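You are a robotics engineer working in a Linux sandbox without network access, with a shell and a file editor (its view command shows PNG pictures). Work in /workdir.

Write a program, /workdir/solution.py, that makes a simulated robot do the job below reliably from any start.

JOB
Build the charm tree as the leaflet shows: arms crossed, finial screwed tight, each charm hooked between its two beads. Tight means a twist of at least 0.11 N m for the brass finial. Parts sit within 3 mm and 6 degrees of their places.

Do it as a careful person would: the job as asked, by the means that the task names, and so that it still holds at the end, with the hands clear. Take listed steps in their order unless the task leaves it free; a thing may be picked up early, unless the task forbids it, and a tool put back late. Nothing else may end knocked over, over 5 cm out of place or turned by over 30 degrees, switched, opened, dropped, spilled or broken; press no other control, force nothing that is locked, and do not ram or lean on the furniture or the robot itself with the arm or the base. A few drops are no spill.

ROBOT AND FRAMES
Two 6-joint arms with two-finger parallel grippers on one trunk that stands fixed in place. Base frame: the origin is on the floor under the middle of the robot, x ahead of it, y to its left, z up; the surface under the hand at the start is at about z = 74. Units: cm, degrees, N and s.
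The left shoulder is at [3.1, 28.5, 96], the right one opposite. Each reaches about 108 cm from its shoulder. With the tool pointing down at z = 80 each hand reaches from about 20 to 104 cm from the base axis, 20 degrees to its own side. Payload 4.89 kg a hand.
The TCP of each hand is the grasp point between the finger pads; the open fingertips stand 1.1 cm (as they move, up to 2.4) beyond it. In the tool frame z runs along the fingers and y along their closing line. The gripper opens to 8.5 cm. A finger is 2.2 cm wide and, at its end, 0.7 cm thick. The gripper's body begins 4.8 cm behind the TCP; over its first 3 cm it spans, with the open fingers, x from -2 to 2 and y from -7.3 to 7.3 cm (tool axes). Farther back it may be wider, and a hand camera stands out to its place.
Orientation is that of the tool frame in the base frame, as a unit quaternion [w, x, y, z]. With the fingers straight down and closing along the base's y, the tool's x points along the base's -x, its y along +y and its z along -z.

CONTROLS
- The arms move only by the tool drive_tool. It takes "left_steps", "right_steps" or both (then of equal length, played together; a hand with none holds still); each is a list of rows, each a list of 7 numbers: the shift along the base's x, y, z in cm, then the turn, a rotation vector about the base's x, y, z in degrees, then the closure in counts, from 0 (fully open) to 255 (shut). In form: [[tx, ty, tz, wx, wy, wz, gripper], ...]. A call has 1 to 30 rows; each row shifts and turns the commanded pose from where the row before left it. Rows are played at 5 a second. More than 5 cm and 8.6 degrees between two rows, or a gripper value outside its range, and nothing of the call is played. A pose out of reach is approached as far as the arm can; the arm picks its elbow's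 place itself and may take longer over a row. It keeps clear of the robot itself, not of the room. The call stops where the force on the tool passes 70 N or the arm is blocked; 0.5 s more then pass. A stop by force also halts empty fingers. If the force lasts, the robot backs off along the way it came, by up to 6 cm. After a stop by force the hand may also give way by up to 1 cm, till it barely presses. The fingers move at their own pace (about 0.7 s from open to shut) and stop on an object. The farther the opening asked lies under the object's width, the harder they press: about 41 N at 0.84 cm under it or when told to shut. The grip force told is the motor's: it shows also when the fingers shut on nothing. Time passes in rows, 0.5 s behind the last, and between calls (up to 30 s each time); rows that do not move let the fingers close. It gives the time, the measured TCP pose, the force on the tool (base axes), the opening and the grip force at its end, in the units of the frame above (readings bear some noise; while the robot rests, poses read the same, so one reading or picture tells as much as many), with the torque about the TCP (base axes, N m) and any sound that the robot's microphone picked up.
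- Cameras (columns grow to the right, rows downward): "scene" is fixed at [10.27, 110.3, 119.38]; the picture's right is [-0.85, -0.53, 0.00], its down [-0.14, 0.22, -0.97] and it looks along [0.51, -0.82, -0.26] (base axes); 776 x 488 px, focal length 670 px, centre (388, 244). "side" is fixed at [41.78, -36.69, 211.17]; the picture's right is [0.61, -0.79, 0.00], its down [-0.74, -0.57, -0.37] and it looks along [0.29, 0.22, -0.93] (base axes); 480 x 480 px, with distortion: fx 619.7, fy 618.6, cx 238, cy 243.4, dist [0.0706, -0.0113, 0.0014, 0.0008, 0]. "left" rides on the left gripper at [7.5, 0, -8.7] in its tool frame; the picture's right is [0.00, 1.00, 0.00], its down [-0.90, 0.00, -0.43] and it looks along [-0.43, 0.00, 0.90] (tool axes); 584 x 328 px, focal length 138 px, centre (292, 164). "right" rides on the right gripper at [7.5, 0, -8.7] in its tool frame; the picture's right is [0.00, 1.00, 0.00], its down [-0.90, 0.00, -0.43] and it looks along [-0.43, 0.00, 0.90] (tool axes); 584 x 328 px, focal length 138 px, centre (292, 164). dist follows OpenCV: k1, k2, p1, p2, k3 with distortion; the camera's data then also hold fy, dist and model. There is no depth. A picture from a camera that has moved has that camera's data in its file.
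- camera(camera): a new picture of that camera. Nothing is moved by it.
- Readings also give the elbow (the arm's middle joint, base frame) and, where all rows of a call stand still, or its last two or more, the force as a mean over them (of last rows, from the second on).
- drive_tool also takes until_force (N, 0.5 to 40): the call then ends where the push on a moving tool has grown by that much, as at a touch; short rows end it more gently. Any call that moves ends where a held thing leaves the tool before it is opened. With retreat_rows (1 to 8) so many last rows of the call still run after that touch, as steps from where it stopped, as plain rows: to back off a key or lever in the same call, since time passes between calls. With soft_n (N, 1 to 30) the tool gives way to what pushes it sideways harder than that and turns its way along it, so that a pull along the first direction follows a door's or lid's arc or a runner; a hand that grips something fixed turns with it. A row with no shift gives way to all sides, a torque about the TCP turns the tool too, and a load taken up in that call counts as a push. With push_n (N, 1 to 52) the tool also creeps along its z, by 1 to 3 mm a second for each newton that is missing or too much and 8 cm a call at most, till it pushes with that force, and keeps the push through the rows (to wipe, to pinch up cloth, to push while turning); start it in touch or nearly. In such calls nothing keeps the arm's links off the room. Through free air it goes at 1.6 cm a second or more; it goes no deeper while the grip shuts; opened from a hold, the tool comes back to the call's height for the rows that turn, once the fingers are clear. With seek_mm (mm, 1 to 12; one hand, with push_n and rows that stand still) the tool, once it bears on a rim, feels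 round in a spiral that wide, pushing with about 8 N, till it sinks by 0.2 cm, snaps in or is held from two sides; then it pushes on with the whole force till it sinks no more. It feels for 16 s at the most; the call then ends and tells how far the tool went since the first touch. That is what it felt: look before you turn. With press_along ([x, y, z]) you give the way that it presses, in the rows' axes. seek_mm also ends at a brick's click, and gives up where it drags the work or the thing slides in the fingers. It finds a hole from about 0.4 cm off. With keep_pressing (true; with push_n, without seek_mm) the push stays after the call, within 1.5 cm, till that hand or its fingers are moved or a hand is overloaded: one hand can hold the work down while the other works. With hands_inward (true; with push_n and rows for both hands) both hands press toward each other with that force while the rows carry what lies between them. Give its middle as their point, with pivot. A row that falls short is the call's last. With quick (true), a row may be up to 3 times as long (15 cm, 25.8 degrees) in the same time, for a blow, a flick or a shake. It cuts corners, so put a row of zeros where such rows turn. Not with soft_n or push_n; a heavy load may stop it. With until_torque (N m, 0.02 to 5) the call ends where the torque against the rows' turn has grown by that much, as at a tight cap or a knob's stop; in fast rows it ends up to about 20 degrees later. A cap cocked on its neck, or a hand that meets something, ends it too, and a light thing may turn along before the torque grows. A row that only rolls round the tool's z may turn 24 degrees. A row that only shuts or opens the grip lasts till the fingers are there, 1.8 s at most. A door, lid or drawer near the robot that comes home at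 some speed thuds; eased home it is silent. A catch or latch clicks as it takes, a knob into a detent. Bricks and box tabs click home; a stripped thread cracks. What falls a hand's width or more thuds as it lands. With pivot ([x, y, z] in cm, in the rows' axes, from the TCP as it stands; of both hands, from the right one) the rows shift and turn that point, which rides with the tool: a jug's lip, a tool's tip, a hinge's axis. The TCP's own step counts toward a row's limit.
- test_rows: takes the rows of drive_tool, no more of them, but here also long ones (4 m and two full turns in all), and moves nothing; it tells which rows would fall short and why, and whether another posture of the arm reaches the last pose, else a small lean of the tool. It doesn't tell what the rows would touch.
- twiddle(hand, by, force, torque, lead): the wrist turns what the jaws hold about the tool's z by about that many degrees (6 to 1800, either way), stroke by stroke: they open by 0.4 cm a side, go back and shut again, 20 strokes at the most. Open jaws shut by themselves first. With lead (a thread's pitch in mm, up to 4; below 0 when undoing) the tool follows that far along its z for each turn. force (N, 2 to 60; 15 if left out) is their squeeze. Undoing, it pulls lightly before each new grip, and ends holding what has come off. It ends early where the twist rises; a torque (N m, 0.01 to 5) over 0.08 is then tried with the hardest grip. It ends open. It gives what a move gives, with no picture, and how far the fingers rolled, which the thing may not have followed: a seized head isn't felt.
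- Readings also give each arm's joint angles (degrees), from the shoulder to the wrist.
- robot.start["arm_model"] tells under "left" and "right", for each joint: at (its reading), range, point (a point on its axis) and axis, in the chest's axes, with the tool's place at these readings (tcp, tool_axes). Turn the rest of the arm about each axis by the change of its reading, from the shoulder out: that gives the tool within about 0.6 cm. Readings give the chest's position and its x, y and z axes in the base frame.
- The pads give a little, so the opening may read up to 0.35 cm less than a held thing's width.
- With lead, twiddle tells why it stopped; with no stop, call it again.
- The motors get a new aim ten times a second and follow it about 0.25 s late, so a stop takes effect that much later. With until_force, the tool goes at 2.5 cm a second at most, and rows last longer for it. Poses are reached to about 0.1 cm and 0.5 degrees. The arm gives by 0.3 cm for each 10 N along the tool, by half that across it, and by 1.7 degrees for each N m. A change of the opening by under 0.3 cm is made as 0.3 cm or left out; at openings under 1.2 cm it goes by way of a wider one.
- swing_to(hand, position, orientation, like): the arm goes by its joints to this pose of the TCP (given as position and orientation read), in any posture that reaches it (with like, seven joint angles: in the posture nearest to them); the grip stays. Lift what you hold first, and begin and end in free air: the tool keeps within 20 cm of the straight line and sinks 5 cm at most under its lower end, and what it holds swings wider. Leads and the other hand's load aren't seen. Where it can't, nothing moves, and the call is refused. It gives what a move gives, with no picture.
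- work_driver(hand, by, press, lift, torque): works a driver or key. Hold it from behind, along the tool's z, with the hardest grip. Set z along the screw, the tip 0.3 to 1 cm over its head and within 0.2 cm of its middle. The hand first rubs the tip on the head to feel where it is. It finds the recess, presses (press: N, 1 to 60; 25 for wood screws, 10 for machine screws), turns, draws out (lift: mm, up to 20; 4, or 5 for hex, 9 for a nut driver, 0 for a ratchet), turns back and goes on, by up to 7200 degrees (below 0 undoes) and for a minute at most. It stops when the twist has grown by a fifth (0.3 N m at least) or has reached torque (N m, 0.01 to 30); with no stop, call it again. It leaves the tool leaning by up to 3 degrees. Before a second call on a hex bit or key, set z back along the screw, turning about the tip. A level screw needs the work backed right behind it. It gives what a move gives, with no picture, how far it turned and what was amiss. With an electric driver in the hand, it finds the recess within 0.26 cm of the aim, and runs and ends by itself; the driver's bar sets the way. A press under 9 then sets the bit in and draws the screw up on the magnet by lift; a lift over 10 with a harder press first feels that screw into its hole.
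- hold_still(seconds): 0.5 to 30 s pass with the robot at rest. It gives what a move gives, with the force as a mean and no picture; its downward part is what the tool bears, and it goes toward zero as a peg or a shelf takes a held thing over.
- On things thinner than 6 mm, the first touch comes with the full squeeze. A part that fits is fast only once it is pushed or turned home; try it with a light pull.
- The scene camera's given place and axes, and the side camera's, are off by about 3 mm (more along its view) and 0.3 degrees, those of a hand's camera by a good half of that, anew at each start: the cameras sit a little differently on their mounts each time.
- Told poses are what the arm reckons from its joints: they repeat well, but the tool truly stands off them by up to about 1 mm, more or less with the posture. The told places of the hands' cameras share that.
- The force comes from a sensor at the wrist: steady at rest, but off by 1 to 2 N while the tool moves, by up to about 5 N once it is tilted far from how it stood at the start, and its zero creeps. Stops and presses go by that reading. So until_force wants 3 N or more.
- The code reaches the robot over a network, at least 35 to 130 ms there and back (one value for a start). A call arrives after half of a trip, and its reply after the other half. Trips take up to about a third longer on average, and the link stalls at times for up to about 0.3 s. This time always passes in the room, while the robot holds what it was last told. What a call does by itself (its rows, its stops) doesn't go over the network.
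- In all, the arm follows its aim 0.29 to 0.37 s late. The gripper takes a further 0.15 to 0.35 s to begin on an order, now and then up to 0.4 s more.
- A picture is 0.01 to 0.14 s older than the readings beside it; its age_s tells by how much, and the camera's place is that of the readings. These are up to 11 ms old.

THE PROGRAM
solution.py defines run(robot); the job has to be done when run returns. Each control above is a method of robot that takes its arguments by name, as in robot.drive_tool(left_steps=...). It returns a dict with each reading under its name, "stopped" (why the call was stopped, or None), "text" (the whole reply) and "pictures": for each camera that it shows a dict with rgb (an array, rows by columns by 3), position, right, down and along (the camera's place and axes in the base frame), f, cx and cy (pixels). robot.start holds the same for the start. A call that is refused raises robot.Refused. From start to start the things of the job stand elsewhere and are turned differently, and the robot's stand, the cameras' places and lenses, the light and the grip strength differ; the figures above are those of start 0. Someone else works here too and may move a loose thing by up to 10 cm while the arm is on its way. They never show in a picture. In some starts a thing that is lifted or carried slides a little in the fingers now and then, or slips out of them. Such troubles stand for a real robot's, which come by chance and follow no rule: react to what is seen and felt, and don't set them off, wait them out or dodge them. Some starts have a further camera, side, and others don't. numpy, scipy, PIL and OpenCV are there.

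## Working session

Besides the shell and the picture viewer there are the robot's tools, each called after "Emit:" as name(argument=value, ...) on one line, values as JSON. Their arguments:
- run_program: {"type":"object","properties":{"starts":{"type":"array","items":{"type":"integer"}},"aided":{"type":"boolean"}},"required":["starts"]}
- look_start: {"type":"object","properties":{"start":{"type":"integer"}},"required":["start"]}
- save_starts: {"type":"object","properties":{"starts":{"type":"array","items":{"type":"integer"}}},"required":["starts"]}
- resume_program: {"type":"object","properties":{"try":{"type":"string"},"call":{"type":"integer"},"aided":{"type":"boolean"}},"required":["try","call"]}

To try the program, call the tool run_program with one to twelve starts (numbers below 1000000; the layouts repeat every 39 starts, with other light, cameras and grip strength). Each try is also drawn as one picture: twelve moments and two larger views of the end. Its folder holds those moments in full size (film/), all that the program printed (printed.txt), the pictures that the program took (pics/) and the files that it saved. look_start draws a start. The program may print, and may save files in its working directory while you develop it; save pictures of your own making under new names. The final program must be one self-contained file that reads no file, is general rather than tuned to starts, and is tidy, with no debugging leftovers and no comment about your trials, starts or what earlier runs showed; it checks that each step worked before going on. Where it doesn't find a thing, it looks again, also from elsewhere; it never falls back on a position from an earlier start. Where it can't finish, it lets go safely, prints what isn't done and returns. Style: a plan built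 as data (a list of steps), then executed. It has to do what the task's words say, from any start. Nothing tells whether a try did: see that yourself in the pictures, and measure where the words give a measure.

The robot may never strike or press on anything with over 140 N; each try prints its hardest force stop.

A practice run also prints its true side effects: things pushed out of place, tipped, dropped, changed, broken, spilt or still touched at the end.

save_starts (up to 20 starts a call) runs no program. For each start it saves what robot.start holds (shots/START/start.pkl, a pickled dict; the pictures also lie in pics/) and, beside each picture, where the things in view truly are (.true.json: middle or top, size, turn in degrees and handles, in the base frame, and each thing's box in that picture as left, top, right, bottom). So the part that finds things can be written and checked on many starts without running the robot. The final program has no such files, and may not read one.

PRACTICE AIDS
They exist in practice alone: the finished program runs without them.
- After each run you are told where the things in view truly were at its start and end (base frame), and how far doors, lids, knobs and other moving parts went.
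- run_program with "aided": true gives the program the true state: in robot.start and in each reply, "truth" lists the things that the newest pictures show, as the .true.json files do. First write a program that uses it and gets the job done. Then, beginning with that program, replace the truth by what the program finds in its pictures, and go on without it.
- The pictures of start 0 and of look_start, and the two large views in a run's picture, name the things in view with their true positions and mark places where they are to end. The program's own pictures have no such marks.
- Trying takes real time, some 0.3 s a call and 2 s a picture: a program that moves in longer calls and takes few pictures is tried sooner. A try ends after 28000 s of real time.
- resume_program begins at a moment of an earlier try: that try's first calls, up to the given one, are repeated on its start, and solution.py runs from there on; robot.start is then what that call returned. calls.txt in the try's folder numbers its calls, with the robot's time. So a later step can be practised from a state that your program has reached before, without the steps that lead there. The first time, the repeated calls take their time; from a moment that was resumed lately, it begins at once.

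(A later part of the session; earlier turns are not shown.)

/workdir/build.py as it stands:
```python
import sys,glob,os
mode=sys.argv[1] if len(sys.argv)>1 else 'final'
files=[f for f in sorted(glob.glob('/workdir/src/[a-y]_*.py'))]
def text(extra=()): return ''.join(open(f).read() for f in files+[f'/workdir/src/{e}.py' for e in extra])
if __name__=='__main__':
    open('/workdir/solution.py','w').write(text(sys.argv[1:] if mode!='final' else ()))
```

```bash
cd /workdir && cp keep/src_030/b_parts.py src/b_parts.py && python3 build.py && wc solution.py && awk 'length>120' solution.py | wc -l && python3 -m pyflakes solution.py 2>&1 | head; diff keep/final_026.py solution.py
```

```text
 1949 12197 98769 solution.py
0
python3.13: No module named pyflakes
160a161
>     """Balls that fill a block, and small ones along its upper and upright edges."""
162c163,167
<     return np.vstack([chain((u, r - y, r), (u, y - r, r), r, 2.2) for u in np.linspace(r - x, x - r, int(x) - 1)])
---
>     chains = [chain((u, r - y, r), (u, y - r, r), r, 2.2) for u in np.linspace(r - x, x - r, int(x) - 1)]
>     corners = np.multiply([(1, 1, 1), (1, -1, 1), (-1, -1, 1), (-1, 1, 1)], np.subtract((x, y, height), 0.4))
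>     for k, corner in enumerate(corners):
>         chains += [chain(corner, end, 0.55, 1.1)[1:] for end in (corners[k - 1], (*corner[:2], 0.6))]
>     return np.vstack(chains)
190a196,206
> def from_any_side(solids, rests, low=0.3):
>     """Grips that close level on the outline of a small part lying in one of some rests; square ones cost least."""
>     grips = []
>     for rest, grip in product(rests, grips_to(low, 0, AROUND, [0] + both_ways(20, 38, 52), ideal=20, cost=6)):
>         outline, closing = place(rest.pose, np.vstack([solid.points for solid in solids])), grip.pose[:3, 1]
>         across = outline[outline[:, 2] > low] @ closing
>         pose = inv(rest.pose) @ grip.pose @ shift(y=(across.min() + across.max()) / 2)
>         grips.append(Grip(pose, np.ptp(across), grip.cost + 4 * abs(closing[0] * closing[1])))
>     return grips
> 
> 
249,253c265,267
<     rescues = [Grip(shift(z=2) @ turn(x=90) @ grip.pose, grip.width, 6)
<                for grip in grips_at(0, 4.0, (0, 180), range(-180, 180, 15), 0.3)]
<     return Model(solids, chain((0, 0, 1.1), (0, 0, 2.9), 1.2), marks,
<                  [Rest(np.eye(4), (0,)), lying(1.2, 2, range(0, 180, 15))], AROUND, grips, rescues,
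<                  [np.eye(4)], shift(z=4) @ DOWN, 2.5)
---
>     fallen = [lying(1.2, 2, range(0, 180, 15))]
>     return Model(solids, chain((0, 0, 1.1), (0, 0, 2.9), 1.2), marks, [Rest(np.eye(4), (0,)), *fallen], AROUND,
>                  grips, from_any_side(solids, fallen), [np.eye(4)], shift(z=4) @ DOWN, 2.5)
262a277
>     fallen = [lying(height, 1.35, range(0, 360, 30), tipped) for height, tipped in ((1.48, 85), (1.32, 128))]
264c279,280
<     return Model(solids, balls, marks, [Rest(np.eye(4), (0,)), lying(1.1, 1.7, range(0, 360, 30), 128)], AROUND,
---
>     rescues += from_any_side(solids, fallen)
>     return Model(solids, balls, marks, [Rest(np.eye(4), (0,)), *fallen], AROUND,
610a627,631
>     def lift(self, thing):
>         """How far to lift a thing at first: less than usual where a charm hangs over it."""
>         hanging = self.balls([each for each in self.things if each.seat is None or not each.kind.endswith('charm')])
>         return next((up for up in (LIFT, 2.4, 1.7) if apart(thing.balls() + (0, 0, up, 0), hanging) > 0.6), 1.0)
> 
614c635,636
<         return strain(hand, way_in(pose) + [shift(z=LIFT) @ pose], grip.width + OPEN_TO_TAKE, self.balls(), self.edge)
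---
>         poses = way_in(pose) + [shift(z=self.lift(thing)) @ pose]
>         return strain(hand, poses, grip.width + OPEN_TO_TAKE, self.balls(), self.edge)
1093c1115
<     """The x at which the table begins, and the y of its two ends."""
---
>     """The x at which the table begins, and the y of the two ends of that edge."""
1098,1099c1120,1122
<     along = np.percentile(top[near + 2:near + 30], 60, axis=0)
<     return xs[near] + CELL / 2, ys[along > along.max() / 2][[0, -1]]
---
>     contrast = top[near + 2:near + 8].max(0) - top[max(near - 6, 0):near + 1].min(0)
>     sums = np.cumsum(contrast - contrast.max() / 3)
>     return xs[near] + CELL / 2, (ys[ys < 0][sums[ys < 0].argmin()], ys[ys > 0][sums[ys > 0].argmax()])
1102c1125
< def guesses(kind, rest, views, bench, count=4):
---
> def guesses(kind, rest, views, bench, count):
1126c1149
< def suspects(kind, rests, views, bench):
---
> def suspects(kind, rests, views, bench, count=4):
1130c1153
<         for pose in guesses(kind, rest, views, bench):
---
>         for pose in guesses(kind, rest, views, bench, count):
1459c1482,1483
<         """Look from close by at the few places where a missing part, maybe fallen, seems to show."""
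---
>         """Look from close by at the few places where a missing part seems to show, on the table or on a thing."""
>         rests = [Rest(shift(z=up) @ pose, yaws) for up in (0, 1.6, 2.8) for pose, yaws in MODELS[kind].rests]
1461c1485
<         for _, thing in suspects(kind, MODELS[kind].rests, views, self.bench):
---
>         for _, thing in suspects(kind, rests, views, self.bench, count=16):
1589c1613
<             start = self.tool(hand) if self.held else shift(z=LIFT) @ gripping(thing, grip)
---
>             start = self.tool(hand) if self.held else shift(z=self.bench.lift(thing)) @ gripping(thing, grip)
1621c1645
<         height = thing.middle()[2] + LIFT
---
>         height = thing.middle()[2] + self.bench.lift(thing)
1655a1680,1681
>             if lean(thing.pose) > 30 and not self.study(thing, self.bench.things):
>                 raise Setback(f'the {thing.kind} is not where it was laid')
```

```bash
cd /workdir && sed -n 1,420p solution.py
```

```text
"""Build the charm tree: foot, mast, crossed arms with the spacer between them, finial and eight charms.

The parts are found by fitting solid models to the pictures of the two hand cameras. Grips and paths
are chosen against a model of the arms and of everything seen on the table. PLAN, at the end of the
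file, lists the steps; each is checked before the next begins. Units are cm, degrees, N and N m.
"""
import heapq
from collections import Counter, namedtuple
from contextlib import suppress
from dataclasses import dataclass
from itertools import islice, permutations, product

import cv2
import numpy as np
from numpy.linalg import inv, norm
from scipy.sparse.csgraph import dijkstra
from scipy.spatial.distance import cdist
from scipy.spatial.transform import Rotation

TABLE = 74.0
HANDS = ('left', 'right')


def other(hand):
    return HANDS[hand == 'left']


class Setback(Exception):
    """A step did not go as meant, and has to be begun anew."""


# ---------------------------------------------------------------------------------------------------
# Poses, as 4 x 4 matrices
# ---------------------------------------------------------------------------------------------------

def shift(x=0.0, y=0.0, z=0.0):
    pose = np.eye(4)
    pose[:3, 3] = x, y, z
    return pose


def turn(x=0.0, y=0.0, z=0.0):
    """The turn by a rotation vector."""
    pose = np.eye(4)
    pose[:3, :3] = cv2.Rodrigues(np.radians([x, y, z]))[0]
    return pose


def place(pose, points):
    """Points given in the frame of a pose, in the frame that the pose is given in."""
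    return np.asarray(points) @ pose[:3, :3].T + pose[:3, 3]


def heading(pose):
    return np.degrees(np.arctan2(pose[1, 0], pose[0, 0]))


def angle(a, b):
    return np.degrees(np.arccos(np.clip(np.dot(a, b) / (norm(a) * norm(b)), -1, 1)))


def lean(pose):
    return angle(pose[:3, 2], (0, 0, 1))


def gap(a, b):
    return norm(a[:3, 3] - b[:3, 3])


def step_between(a, b):
    """The shift and the rotation vector, in base axes, that take pose a to pose b."""
    rotation = Rotation.from_matrix(b[:3, :3] @ a[:3, :3].T)
    return np.r_[b[:3, 3] - a[:3, 3], rotation.as_rotvec(degrees=True)]


def stepped(pose, step):
    """The pose after a shift and a turn about its own origin."""
    moved = turn(*step[3:]) @ pose
    moved[:3, 3] = pose[:3, 3] + step[:3]
    return moved


def line(a, b, stride, swing=7.0):
    """Poses on the straight way from a to b, without a, at most a stride and a swing apart."""
    step = step_between(a, b)
    count = int(np.ceil(max(norm(step[:3]) / stride, norm(step[3:]) / swing, 1e-6)))
    return [stepped(a, step * (k + 1) / count) for k in range(count)]


DOWN = turn(y=180)


# ---------------------------------------------------------------------------------------------------
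# The parts. Each has its z upward when it stands; its origin is at the middle of its underside,
# a charm's at the middle of its hook's loop, which opens toward x.
# ---------------------------------------------------------------------------------------------------

Solid = namedtuple('Solid', 'colour points flat')
Rest = namedtuple('Rest', 'pose yaws')
Grip = namedtuple('Grip', 'pose width cost askew', defaults=(0, 0))

FINGERTIP = 2.35
GAPS = (5.6, 11.2)
SQUARE, AROUND = range(0, 360, 90), range(0, 360, 15)
FROM_THE_SIDE = ((90, 0.75), (75, 0.5), (60, 0.3), (45, 0.1))     # tilts and insets that suit a part lying flat


@dataclass
class Model:
    solids: list            # its looks, as convex solids; flat ones are drawn under all others
    balls: np.ndarray       # the room that it takes
    marks: list             # (colour, point) pairs by which it is first spotted
    rests: list             # the ways it may be found on the table, the usual one first
    turns: tuple = (0,)     # the turns about its z that leave it the same
    grips: list = ()        # the grips with which it can be built in
    rescues: list = ()      # further grips, only for setting it right after a fall
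    stands: list = ()       # the poses over the table in which it may be let go, the best first
    flip: np.ndarray = None  # the turn end over end that leaves it the same, if there is one
    slack: float = 1.0      # how far it can slide in the fingers and still be held

    @property
    def middle(self):
        return np.mean([point for _, point in self.marks], axis=0)


def box(colour, x, y, z, flat=False):
    """A box of half sizes, or of ranges, along each axis."""
    ranges = [(-size, size) if np.isscalar(size) else size for size in (x, y, z)]
    return Solid(colour, np.array(list(product(*ranges)), float), flat)


def lathe(colour, profile, pose=np.eye(4), flat=False, sides=16):
    """A convex solid turned about z from (radius, height) pairs."""
    around = np.arange(sides) * 2 * np.pi / sides
    rings = [np.c_[r * np.cos(around), r * np.sin(around), np.full(sides, z)] for r, z in profile]
    return Solid(colour, place(pose, np.vstack(rings)), flat)


def band(colour, path, thickness, width):
    """A strip bent along a path of (x, z) points, as a list of solids."""
    solids = []
    for a, b in zip(np.array(path[:-1]), np.array(path[1:])):
        side = np.array([a[1] - b[1], b[0] - a[0]]) * thickness / 2 / norm(b - a)
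        corners = [(x, y * width / 2, z) for x, z in (a + side, a - side, b + side, b - side) for y in (-1, 1)]
        solids.append(Solid(colour, np.array(corners), False))
    return solids


def chain(start, end, radius, spacing=None):
    """Balls (x, y, z, radius) in a row, which stand for a shape when room is checked."""
    count = int(np.ceil(norm(np.subtract(end, start)) / (spacing or 1.2 * radius))) + 1
    return np.c_[np.linspace(start, end, count), np.full(count, radius)]


def ring(reach, height, radius, count):
    around = (np.arange(count) + 0.5) * 2 * np.pi / count
    return np.c_[reach * np.cos(around), reach * np.sin(around), np.full(count, height), np.full(count, radius)]


def slab(x, y, height):
    """Balls that fill a block, and small ones along its upper and upright edges."""
    r = height / 2
    chains = [chain((u, r - y, r), (u, y - r, r), r, 2.2) for u in np.linspace(r - x, x - r, int(x) - 1)]
    corners = np.multiply([(1, 1, 1), (1, -1, 1), (-1, -1, 1), (-1, 1, 1)], np.subtract((x, y, height), 0.4))
    for k, corner in enumerate(corners):
        chains += [chain(corner, end, 0.55, 1.1)[1:] for end in (corners[k - 1], (*corner[:2], 0.6))]
    return np.vstack(chains)


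def grips_at(height, width, yaws, tilts, inset, ideal=0, cost=0):
    """Grips on a part's axis, tilted about the closing line; a tilt over 0 brings the camera low.

    The middle of the fingertips lies inset beyond the point of the axis at the given height.
    """
    return [Grip(shift(z=height) @ turn(z=yaw) @ turn(y=-tilt) @ DOWN @ shift(z=inset - FINGERTIP), width,
                 cost + abs(abs(tilt) - ideal) / 30) for yaw, tilt in product(yaws, tilts)]


def grips_to(low, width, yaws, tilts, inset=0.85, **liking):
    """Grips in which the pads reach down to the height low."""
    slopes = np.radians(np.abs(tilts))
    heights = low + inset * np.cos(slopes) + 1.1 * np.sin(slopes)
    return [grip for height, tilt in zip(heights, tilts)
            for grip in grips_at(height, width, yaws, [tilt], inset, **liking)]


def both_ways(*tilts):
    return [side * tilt for tilt in tilts for side in (1, -1)]


def lying(height, middle, yaws, tipped=90):
    """The rest of a part on its side, with the given point of its axis over the origin."""
    return Rest(shift(z=height) @ turn(y=tipped) @ shift(z=-middle), yaws)


def from_any_side(solids, rests, low=0.3):
    """Grips that close level on the outline of a small part lying in one of some rests; square ones cost least."""
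    grips = []
    for rest, grip in product(rests, grips_to(low, 0, AROUND, [0] + both_ways(20, 38, 52), ideal=20, cost=6)):
        outline, closing = place(rest.pose, np.vstack([solid.points for solid in solids])), grip.pose[:3, 1]
        across = outline[outline[:, 2] > low] @ closing
        pose = inv(rest.pose) @ grip.pose @ shift(y=(across.min() + across.max()) / 2)
        grips.append(Grip(pose, np.ptp(across), grip.cost + 4 * abs(closing[0] * closing[1])))
    return grips


def foot_model():
    solids = [lathe('dark', [(7.2, 0), (7.2, 1.0), (6.2, 1.6)], flat=True, sides=40),
              lathe('gold', [(5.95, 1.61)], flat=True, sides=40),
              lathe('dark', [(5.65, 1.62)], flat=True, sides=40),
              box('dark', 2, 2, (1.6, 3.6), flat=True)]
    balls = np.vstack([ring(6.4, 0.8, 0.85, 32), ring(4.2, 0.7, 0.95, 12), ring(1.4, 2.5, 1.15, 4)])
    marks = [('dark', (x, y, 1.0)) for x, y, _, _ in np.vstack([ring(6.5, 0, 0, 12), ring(3.5, 0, 0, 6)])]
    return Model(solids, balls, marks, [Rest(np.eye(4), (0,))], SQUARE,
                 grips_to(2.0, 4.0, SQUARE, [0] + both_ways(20, 35)), stands=[np.eye(4)])


def mast_model():
    shaft, post = np.linspace(1.9, 14.4, 5), np.linspace(14.4, 21.05, 6)
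    solids = [box('wood', 0.7, 0.7, (0, 1.8), flat=True), lathe('gold', [(0.3, 21.05), (0.3, 22.3)], sides=8)]
    solids += [box('red', 1, 1, ends) for ends in zip(shaft, shaft[1:])]
    solids += [box('wood', 0.5, 0.5, ends) for ends in zip(post, post[1:])]
    balls = np.vstack([chain((0, 0, 1.0), (0, 0, 13.3), 1.1), chain((0, 0, 14.8), (0, 0, 21.7), 0.6)])
    marks = [('red', (0, 0, z)) for z in np.linspace(2.5, 14, 8)] + [('wood', (0, 0, z)) for z in (16, 18, 20)]
    grips = [grip for low in (7.5, 9.5) for grip in grips_to(low, 2.0, SQUARE, (50, 60, 70, 80), 1.9, ideal=45)]
    grips += [grip._replace(askew=askew, cost=grip.cost + abs(askew) / 12) for askew in [0] + both_ways(10, 17)
              for grip in grips_to(9.0, 2.0, SQUARE, (55, 62, 70), ideal=60, cost=2)]
    grips += [grip for tilt, inset in FROM_THE_SIDE
              for grip in grips_at(9.5, 2.0, SQUARE, both_ways(tilt), inset, 75, 4)]
    rescues = [grip for height, (tilt, inset) in product((3.5, 6.5, 9.5, 12.5), FROM_THE_SIDE)
               for grip in grips_at(height, 2.0, SQUARE, both_ways(tilt, 180 - tilt), inset, 90, 5)]
    flat = lying(1.0, 10, range(0, 360, 6))
    return Model(solids, balls, marks, [Rest(shift(z=0.7), (0,)), flat], SQUARE, grips, rescues,
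                 [shift(z=height) @ flat.pose @ turn(z=yaw) for height in (0, 1.5) for yaw in SQUARE], slack=5.0)


def arm_model():
    solids = [box('dark', 1.3, 1.3, (0, 1.4))]
    beads = [middle + side for middle in GAPS for side in (-0.9, 0.9)]
    for way in (-90, 90):
        axis = shift(z=0.7) @ turn(y=way)
        solids += [lathe('gold', [(0.45, b - 0.45), (0.65, b - 0.15), (0.65, b + 0.15), (0.45, b + 0.45)], axis)
                   for b in beads]
        solids += [lathe('dark', [(0.4, start), (0.4, end - 0.45)], axis)
                   for start, end in zip([1.3] + [b + 0.45 for b in beads], beads)]
    balls = np.vstack([chain((-12, 0, 0.7), (12, 0, 0.7), 0.62, 0.9), ring(0.9, 0.7, 0.7, 4)])
    marks = [('gold', (side * b, 0, 0.7)) for b in beads for side in (-1, 1)]
    marks += [('dark', (side * x, y, 0.7)) for side in (-1, 1)
              for x, y in ((0.8, 0.8), (0.8, -0.8), (2.2, 0), (3.4, 0), (8.4, 0))]
    rescues = grips_to(0.6, 2.6, (0, 180), [0] + both_ways(20, 35), cost=3)
    rescues += [Grip(shift(along, 0, 0.7) @ turn(x=roll) @ grip.pose, grip.width, 4 + abs(along) / 3 + abs(roll) / 90)
                for along, roll in product(both_ways(2.8, 8.4), range(-75, 76, 15))
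                for grip in grips_at(0, 0.8, (0, 180), [0] + both_ways(25), 0.5)]
    stands = [np.eye(4)] + [shift(z=1.7) @ turn(x=roll) @ shift(z=-0.7) for roll in both_ways(20, 40)]
    return Model(solids, balls, marks, [Rest(np.eye(4), range(0, 180, 3))], (0, 180),
                 grips_to(0.2, 2.6, (0, 180), [0] + both_ways(20, 35)), rescues, stands, shift(z=1.4) @ DOWN)


def spacer_model():
    solids = [lathe('red', [(1.0, 0), (1.2, 0.25), (1.2, 3.75), (1.0, 4.0)])]
    marks = [('red', (0, 0, z)) for z in (0.4, 1.4, 2.6, 3.4)]
    grips = grips_to(1.0, 2.4, AROUND, [0, -50, -60, -70] + both_ways(20, 35), 1.1)
    grips += [grip for tilt, inset in FROM_THE_SIDE
              for grip in grips_at(2.4, 2.4, (0, 180), both_ways(tilt), inset + 0.2, 60, 3)]
    fallen = [lying(1.2, 2, range(0, 180, 15))]
    return Model(solids, chain((0, 0, 1.1), (0, 0, 2.9), 1.2), marks, [Rest(np.eye(4), (0,)), *fallen], AROUND,
                 grips, from_any_side(solids, fallen), [np.eye(4)], shift(z=4) @ DOWN, 2.5)


def finial_model():
    solids = [lathe('gold', [(1.1, 0), (1.42, 0.3), (1.48, 0.6), (1.49, 1.55), (1.2, 2.1), (0.52, 2.7)], sides=24),
              lathe('gold', [(0.52, 2.7), (0.05, 3.4)], sides=8)]
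    balls = np.array([(0, 0, 1.2, 1.45), (0, 0, 2.8, 0.5)])
    marks = [('gold', (x, y, z)) for x, y, z, _ in ring(0.8, 0.8, 0, 4)] + [('gold', (0, 0, 2.3))]
    grips = grips_to(0.25, 2.95, AROUND, [0, -50, -60, -70] + both_ways(20, 35))
    grips += grips_at(1.1, 2.95, (0, 180), both_ways(70, 80, 90, 100), 0.7, 80, 3)
    fallen = [lying(height, 1.35, range(0, 360, 30), tipped) for height, tipped in ((1.48, 85), (1.32, 128))]
    rescues = grips_at(1.1, 2.95, (0, 180), both_ways(115, 130, 145, 160, 175), 0.7, 130, 5)
    rescues += from_any_side(solids, fallen)
    return Model(solids, balls, marks, [Rest(np.eye(4), (0,)), *fallen], AROUND,
                 grips, rescues, [np.eye(4)] + [shift(z=0.55) @ turn(y=tilt) for tilt in both_ways(30)])


def charm_model(colour, pouch):
    loop = [(-0.87 * np.cos(a), 0.87 * np.sin(a)) for a in np.linspace(0, np.pi, 6)]
    solids = band('gold', [(0, -3.5), (0, -2.6), (-0.87, -1.15)] + loop + [(0.87, -0.3)], 0.2, 0.7)
    solids += [lathe('red', [(0.62, -10.0), (0.42, -7.5)], flat=True, sides=8)]
    if pouch:
        solids += [lathe(colour, [(0.8, -7.6), (1.6, -7.1), (2.0, -6.1), (1.75, -5.1), (0.7, -3.9)]),
                   lathe(colour, [(0.7, -3.9), (1.05, -3.2)])]
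    else:
        up = np.linspace(-1.35, 1.35, 8)
        solids += [lathe(colour, zip(1.9 * np.cos(up), 1.9 * np.sin(up) - 5.5))]
    belly, girth = (-5.9, 4.0) if pouch else (-5.5, 3.8)
    balls = np.vstack([[(0, 0, 0, 0.95), (-0.4, 0, -1.7, 0.6), (0, 0, -3.2, 0.9), (0, 0, belly, girth / 2)],
                       chain((0, 0, -9.4), (0, 0, -8.2), 0.6)])
    marks = [(colour, (x, y, z)) for x, y, z, _ in ring(1.1, -5.7, 0, 6)] + [(colour, (0, 0, -4.6))]
    rests = [Rest(shift(z=height), (0,)) for height in (10.4, 10.0, 13.0)] + [lying(1.9, belly, (0, 90))]
    return Model(solids, balls, marks, rests, (0,), grips_to(-0.9, 1.9, (90, 270), range(-30, 31, 5)),
                 stands=[shift(z=10.0)])


def block_model(x, y, height):
    marks = [('wood', (u, v, height)) for u, v in product((0.6 - x, 0, x - 0.6), np.linspace(0.6 - y, y - 0.6, 5))]
    return Model([box('wood', x, y, (0, height), flat=True)], slab(x, y, height), marks,
                 [Rest(np.eye(4), range(0, 90 if x == y else 180, 4))])


CHARMS = {'yellow': True, 'red': False, 'green': True, 'blue': False}
MODELS = {'foot': foot_model(), 'mast': mast_model(), 'arm': arm_model(), 'spacer': spacer_model(),
          'finial': finial_model(), 'mast block': block_model(3.5, 3.5, 2.6), 'charm block': block_model(6.5, 13, 3.0),
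          **{colour + ' charm': charm_model(colour, pouch) for colour, pouch in CHARMS.items()}}
STOCK = {'foot': 1, 'mast': 1, **{colour + ' charm': 2 for colour in ('green', 'blue', 'red', 'yellow')},
         'arm': 2, 'charm block': 1, 'mast block': 1, 'spacer': 1, 'finial': 1}


class Thing:
    """A part or block that has been seen; seat is its pose on the tree once it is built in."""

    def __init__(self, kind, pose, seat=None):
        self.kind, self.model, self.pose, self.seat = kind, MODELS[kind], pose, seat

    def balls(self, pose=None):
        balls = self.model.balls
        return np.c_[place(self.pose if pose is None else pose, balls[:, :3]), balls[:, 3]]

    def middle(self):
        return place(self.pose, self.model.middle)

    def rescues(self):
        """Grips for setting it right after a fall; a charm is then taken by its round body, from any side."""
        if not self.kind.endswith('charm'):
            return self.model.rescues
        *belly, radius = max(self.balls(), key=lambda ball: ball[3])
        level = inv(self.pose) @ shift(*belly) @ turn(z=heading(self.pose @ turn(y=90)))
        pivot, grips = shift(z=FINGERTIP - 0.9), []
        for grip in grips_at(0, 2 * radius, AROUND, [0] + both_ways(15, 30, 45, 60, 72), 0.9, 30, 2):
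            for roll in (0, 12, -12):
                pose = level @ grip.pose @ pivot @ turn(x=roll) @ inv(pivot)
                if abs(pose[2, 1]) < 0.55:
                    grips.append(Grip(pose, grip.width, grip.cost + abs(roll) / 10 + 2 * abs(pose[2, 1])))
        return grips

    def unlikeness(self, a, b):
        """How far its shape in one pose stands off its shape in another."""
        return cdist(self.balls(a), self.balls(b)).min(1).max()

    def settle(self, within):
        """Of the poses in which it looks the same, take the one nearest to a rest; that very rest if it is near."""
        turns = range(360) if self.model.turns is AROUND else self.model.turns
        ends = [np.eye(4)] + [self.model.flip] * (self.model.flip is not None)
        options = []
        for end, yaw, rest in product(ends, turns, self.model.rests):
            pose = self.pose @ end @ turn(z=yaw)
            ground = pose @ inv(rest.pose)
            level = shift(*ground[:2, 3], TABLE) @ turn(z=heading(ground)) @ rest.pose
            options.append((lean(ground) + abs(ground[2, 3] - TABLE), pose, level))
        _, pose, level = min(options, key=lambda option: option[0])
        self.pose = level if self.unlikeness(pose, level) < within else pose


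# ---------------------------------------------------------------------------------------------------
# The robot's arms: joints, room, and paths
# ---------------------------------------------------------------------------------------------------

SHOULDER = np.array([6.0, 42.0, 96.0])
UPPER_ARM, FOREARM, SIDESTEP, WRIST, TOOL = 42.5, 39.2, 13.4, 10.0, 24.2
JOINT_LOW = np.array([-100, -80, 12, -55, 18, -168])
JOINT_HIGH = np.array([100, 105, 150, 262, 162, 168])
JOINT_EASE = np.array([18, 18, 28, 18, 18, 18])
JOINT_TRAVEL = np.array([1.3, 1.2, 0.8, 0.5, 0.45, 0.2])
WIDE_BERTH, NARROW_BERTH = 2.5, 0.8
WIDE_OPEN, CAMERA = 8.52, (7.5, 0, -8.7)


def fingertip(width):
    """How far the fingertips stand beyond the TCP at an opening."""
    return np.sqrt(5.715 ** 2 - (width / 2 - 0.51) ** 2) - 3.26


def gripper_boxes(width):
    """The gripper's half toward the tool's y: rows of x, y and z ranges and the room each box needs."""
    tip, face = fingertip(width), width / 2
    return np.array([(-1.1, 1.1, face, face + 0.75, tip - 2.0, tip, 0.0),
                     (-1.35, 1.35, face, face + 1.3, tip - 3.6, tip - 2.0, 0.0),
                     (-2.0, 2.0, face, face + 3.2, -4.85, tip - 3.6, 0.2),
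                     (-2.0, 2.0, -1.0, min(face + 4.3, 7.3), -6.3, -4.85, 0.0),
                     (-2.0, 2.0, -1.0, 7.3, -10.0, -6.3, 0.3),
                     (-5.3, -3.0, -1.0, 2.0, -11.8, -8.0, 0.1),
                     (6.2, 9.9, -1.0, 1.5, -11.8, -8.0, 0.5),
                     (3.0, 7.0, -1.0, 0.7, -14.0, -10.0, 0.5)])


class Arm:
    """One arm. Its six joints are reckoned as the left arm's; the right arm is its mirror image."""

    def __init__(self, hand):
        self.mirror = np.diag([1.0, 1.0 if hand == 'left' else -1.0, 1.0, 1.0])

    def joints(self, poses, slack=0):
        """The joint angles for each tool pose; a row of NaN where it is out of reach."""
        poses = self.mirror @ np.reshape(poses, (-1, 4, 4)) @ self.mirror
        x, z = poses[:, :3, 0], poses[:, :3, 2]
        centre = poses[:, :3, 3] - TOOL * z - SHOULDER
        with np.errstate(invalid='ignore', divide='ignore'):
            swing = np.arctan2(centre[:, 1], centre[:, 0]) + np.arcsin(SIDESTEP / norm(centre[:, :2], axis=1))
            ahead, aside = self.plane(swing)
            bend = np.arccos(-(z * aside).sum(1))
            link = np.cross(z, aside) / np.sin(bend)[:, None]
            pitch = np.arctan2((link * ahead).sum(1), link[:, 2])
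            out, up = (centre * ahead).sum(1) - WRIST * np.sin(pitch), centre[:, 2] - WRIST * np.cos(pitch)
            elbow = np.arccos((out ** 2 + up ** 2 - UPPER_ARM ** 2 - FOREARM ** 2) / (2 * UPPER_ARM * FOREARM))
            lift = np.arctan2(out, up) - np.arctan2(FOREARM * np.sin(elbow), UPPER_ARM + FOREARM * np.cos(elbow))
            roll = np.arctan2((x * np.cross(z, link)).sum(1), -(x * link).sum(1))
            angles = np.degrees(np.c_[-swing, lift, elbow, lift + elbow - pitch + np.pi / 2, bend, roll])
            angles[:, 3] = (angles[:, 3] + 80) % 360 - 80
            angles[~((angles >= JOINT_LOW - slack) & (angles <= JOINT_HIGH + slack)).all(1)] = np.nan
        return angles

    def reaches(self, poses):
```

```bash
cd /workdir && cp solution.py keep/final_033.py && rm -rf keep/src_033 && cp -r src keep/src_033 && python3 -c "import solution; print(len(solution.PLAN))" && python3 -c "print([(s, s%39) for s in range(5001,5040)])"
```

```text
16
[(5001, 9), (5002, 10), (5003, 11), (5004, 12), (5005, 13), (5006, 14), (5007, 15), (5008, 16), (5009, 17), (5010, 18), (5011, 19), (5012, 20), (5013, 21), (5014, 22), (5015, 23), (5016, 24), (5017, 25), (5018, 26), (5019, 27), (5020, 28), (5021, 29), (5022, 30), (5023, 31), (5024, 32), (5025, 33), (5026, 34), (5027, 35), (5028, 36), (5029, 37), (5030, 38), (5031, 0), (5032, 1), (5033, 2), (5034, 3), (5035, 4), (5036, 5), (5037, 6), (5038, 7), (5039, 8)]
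```

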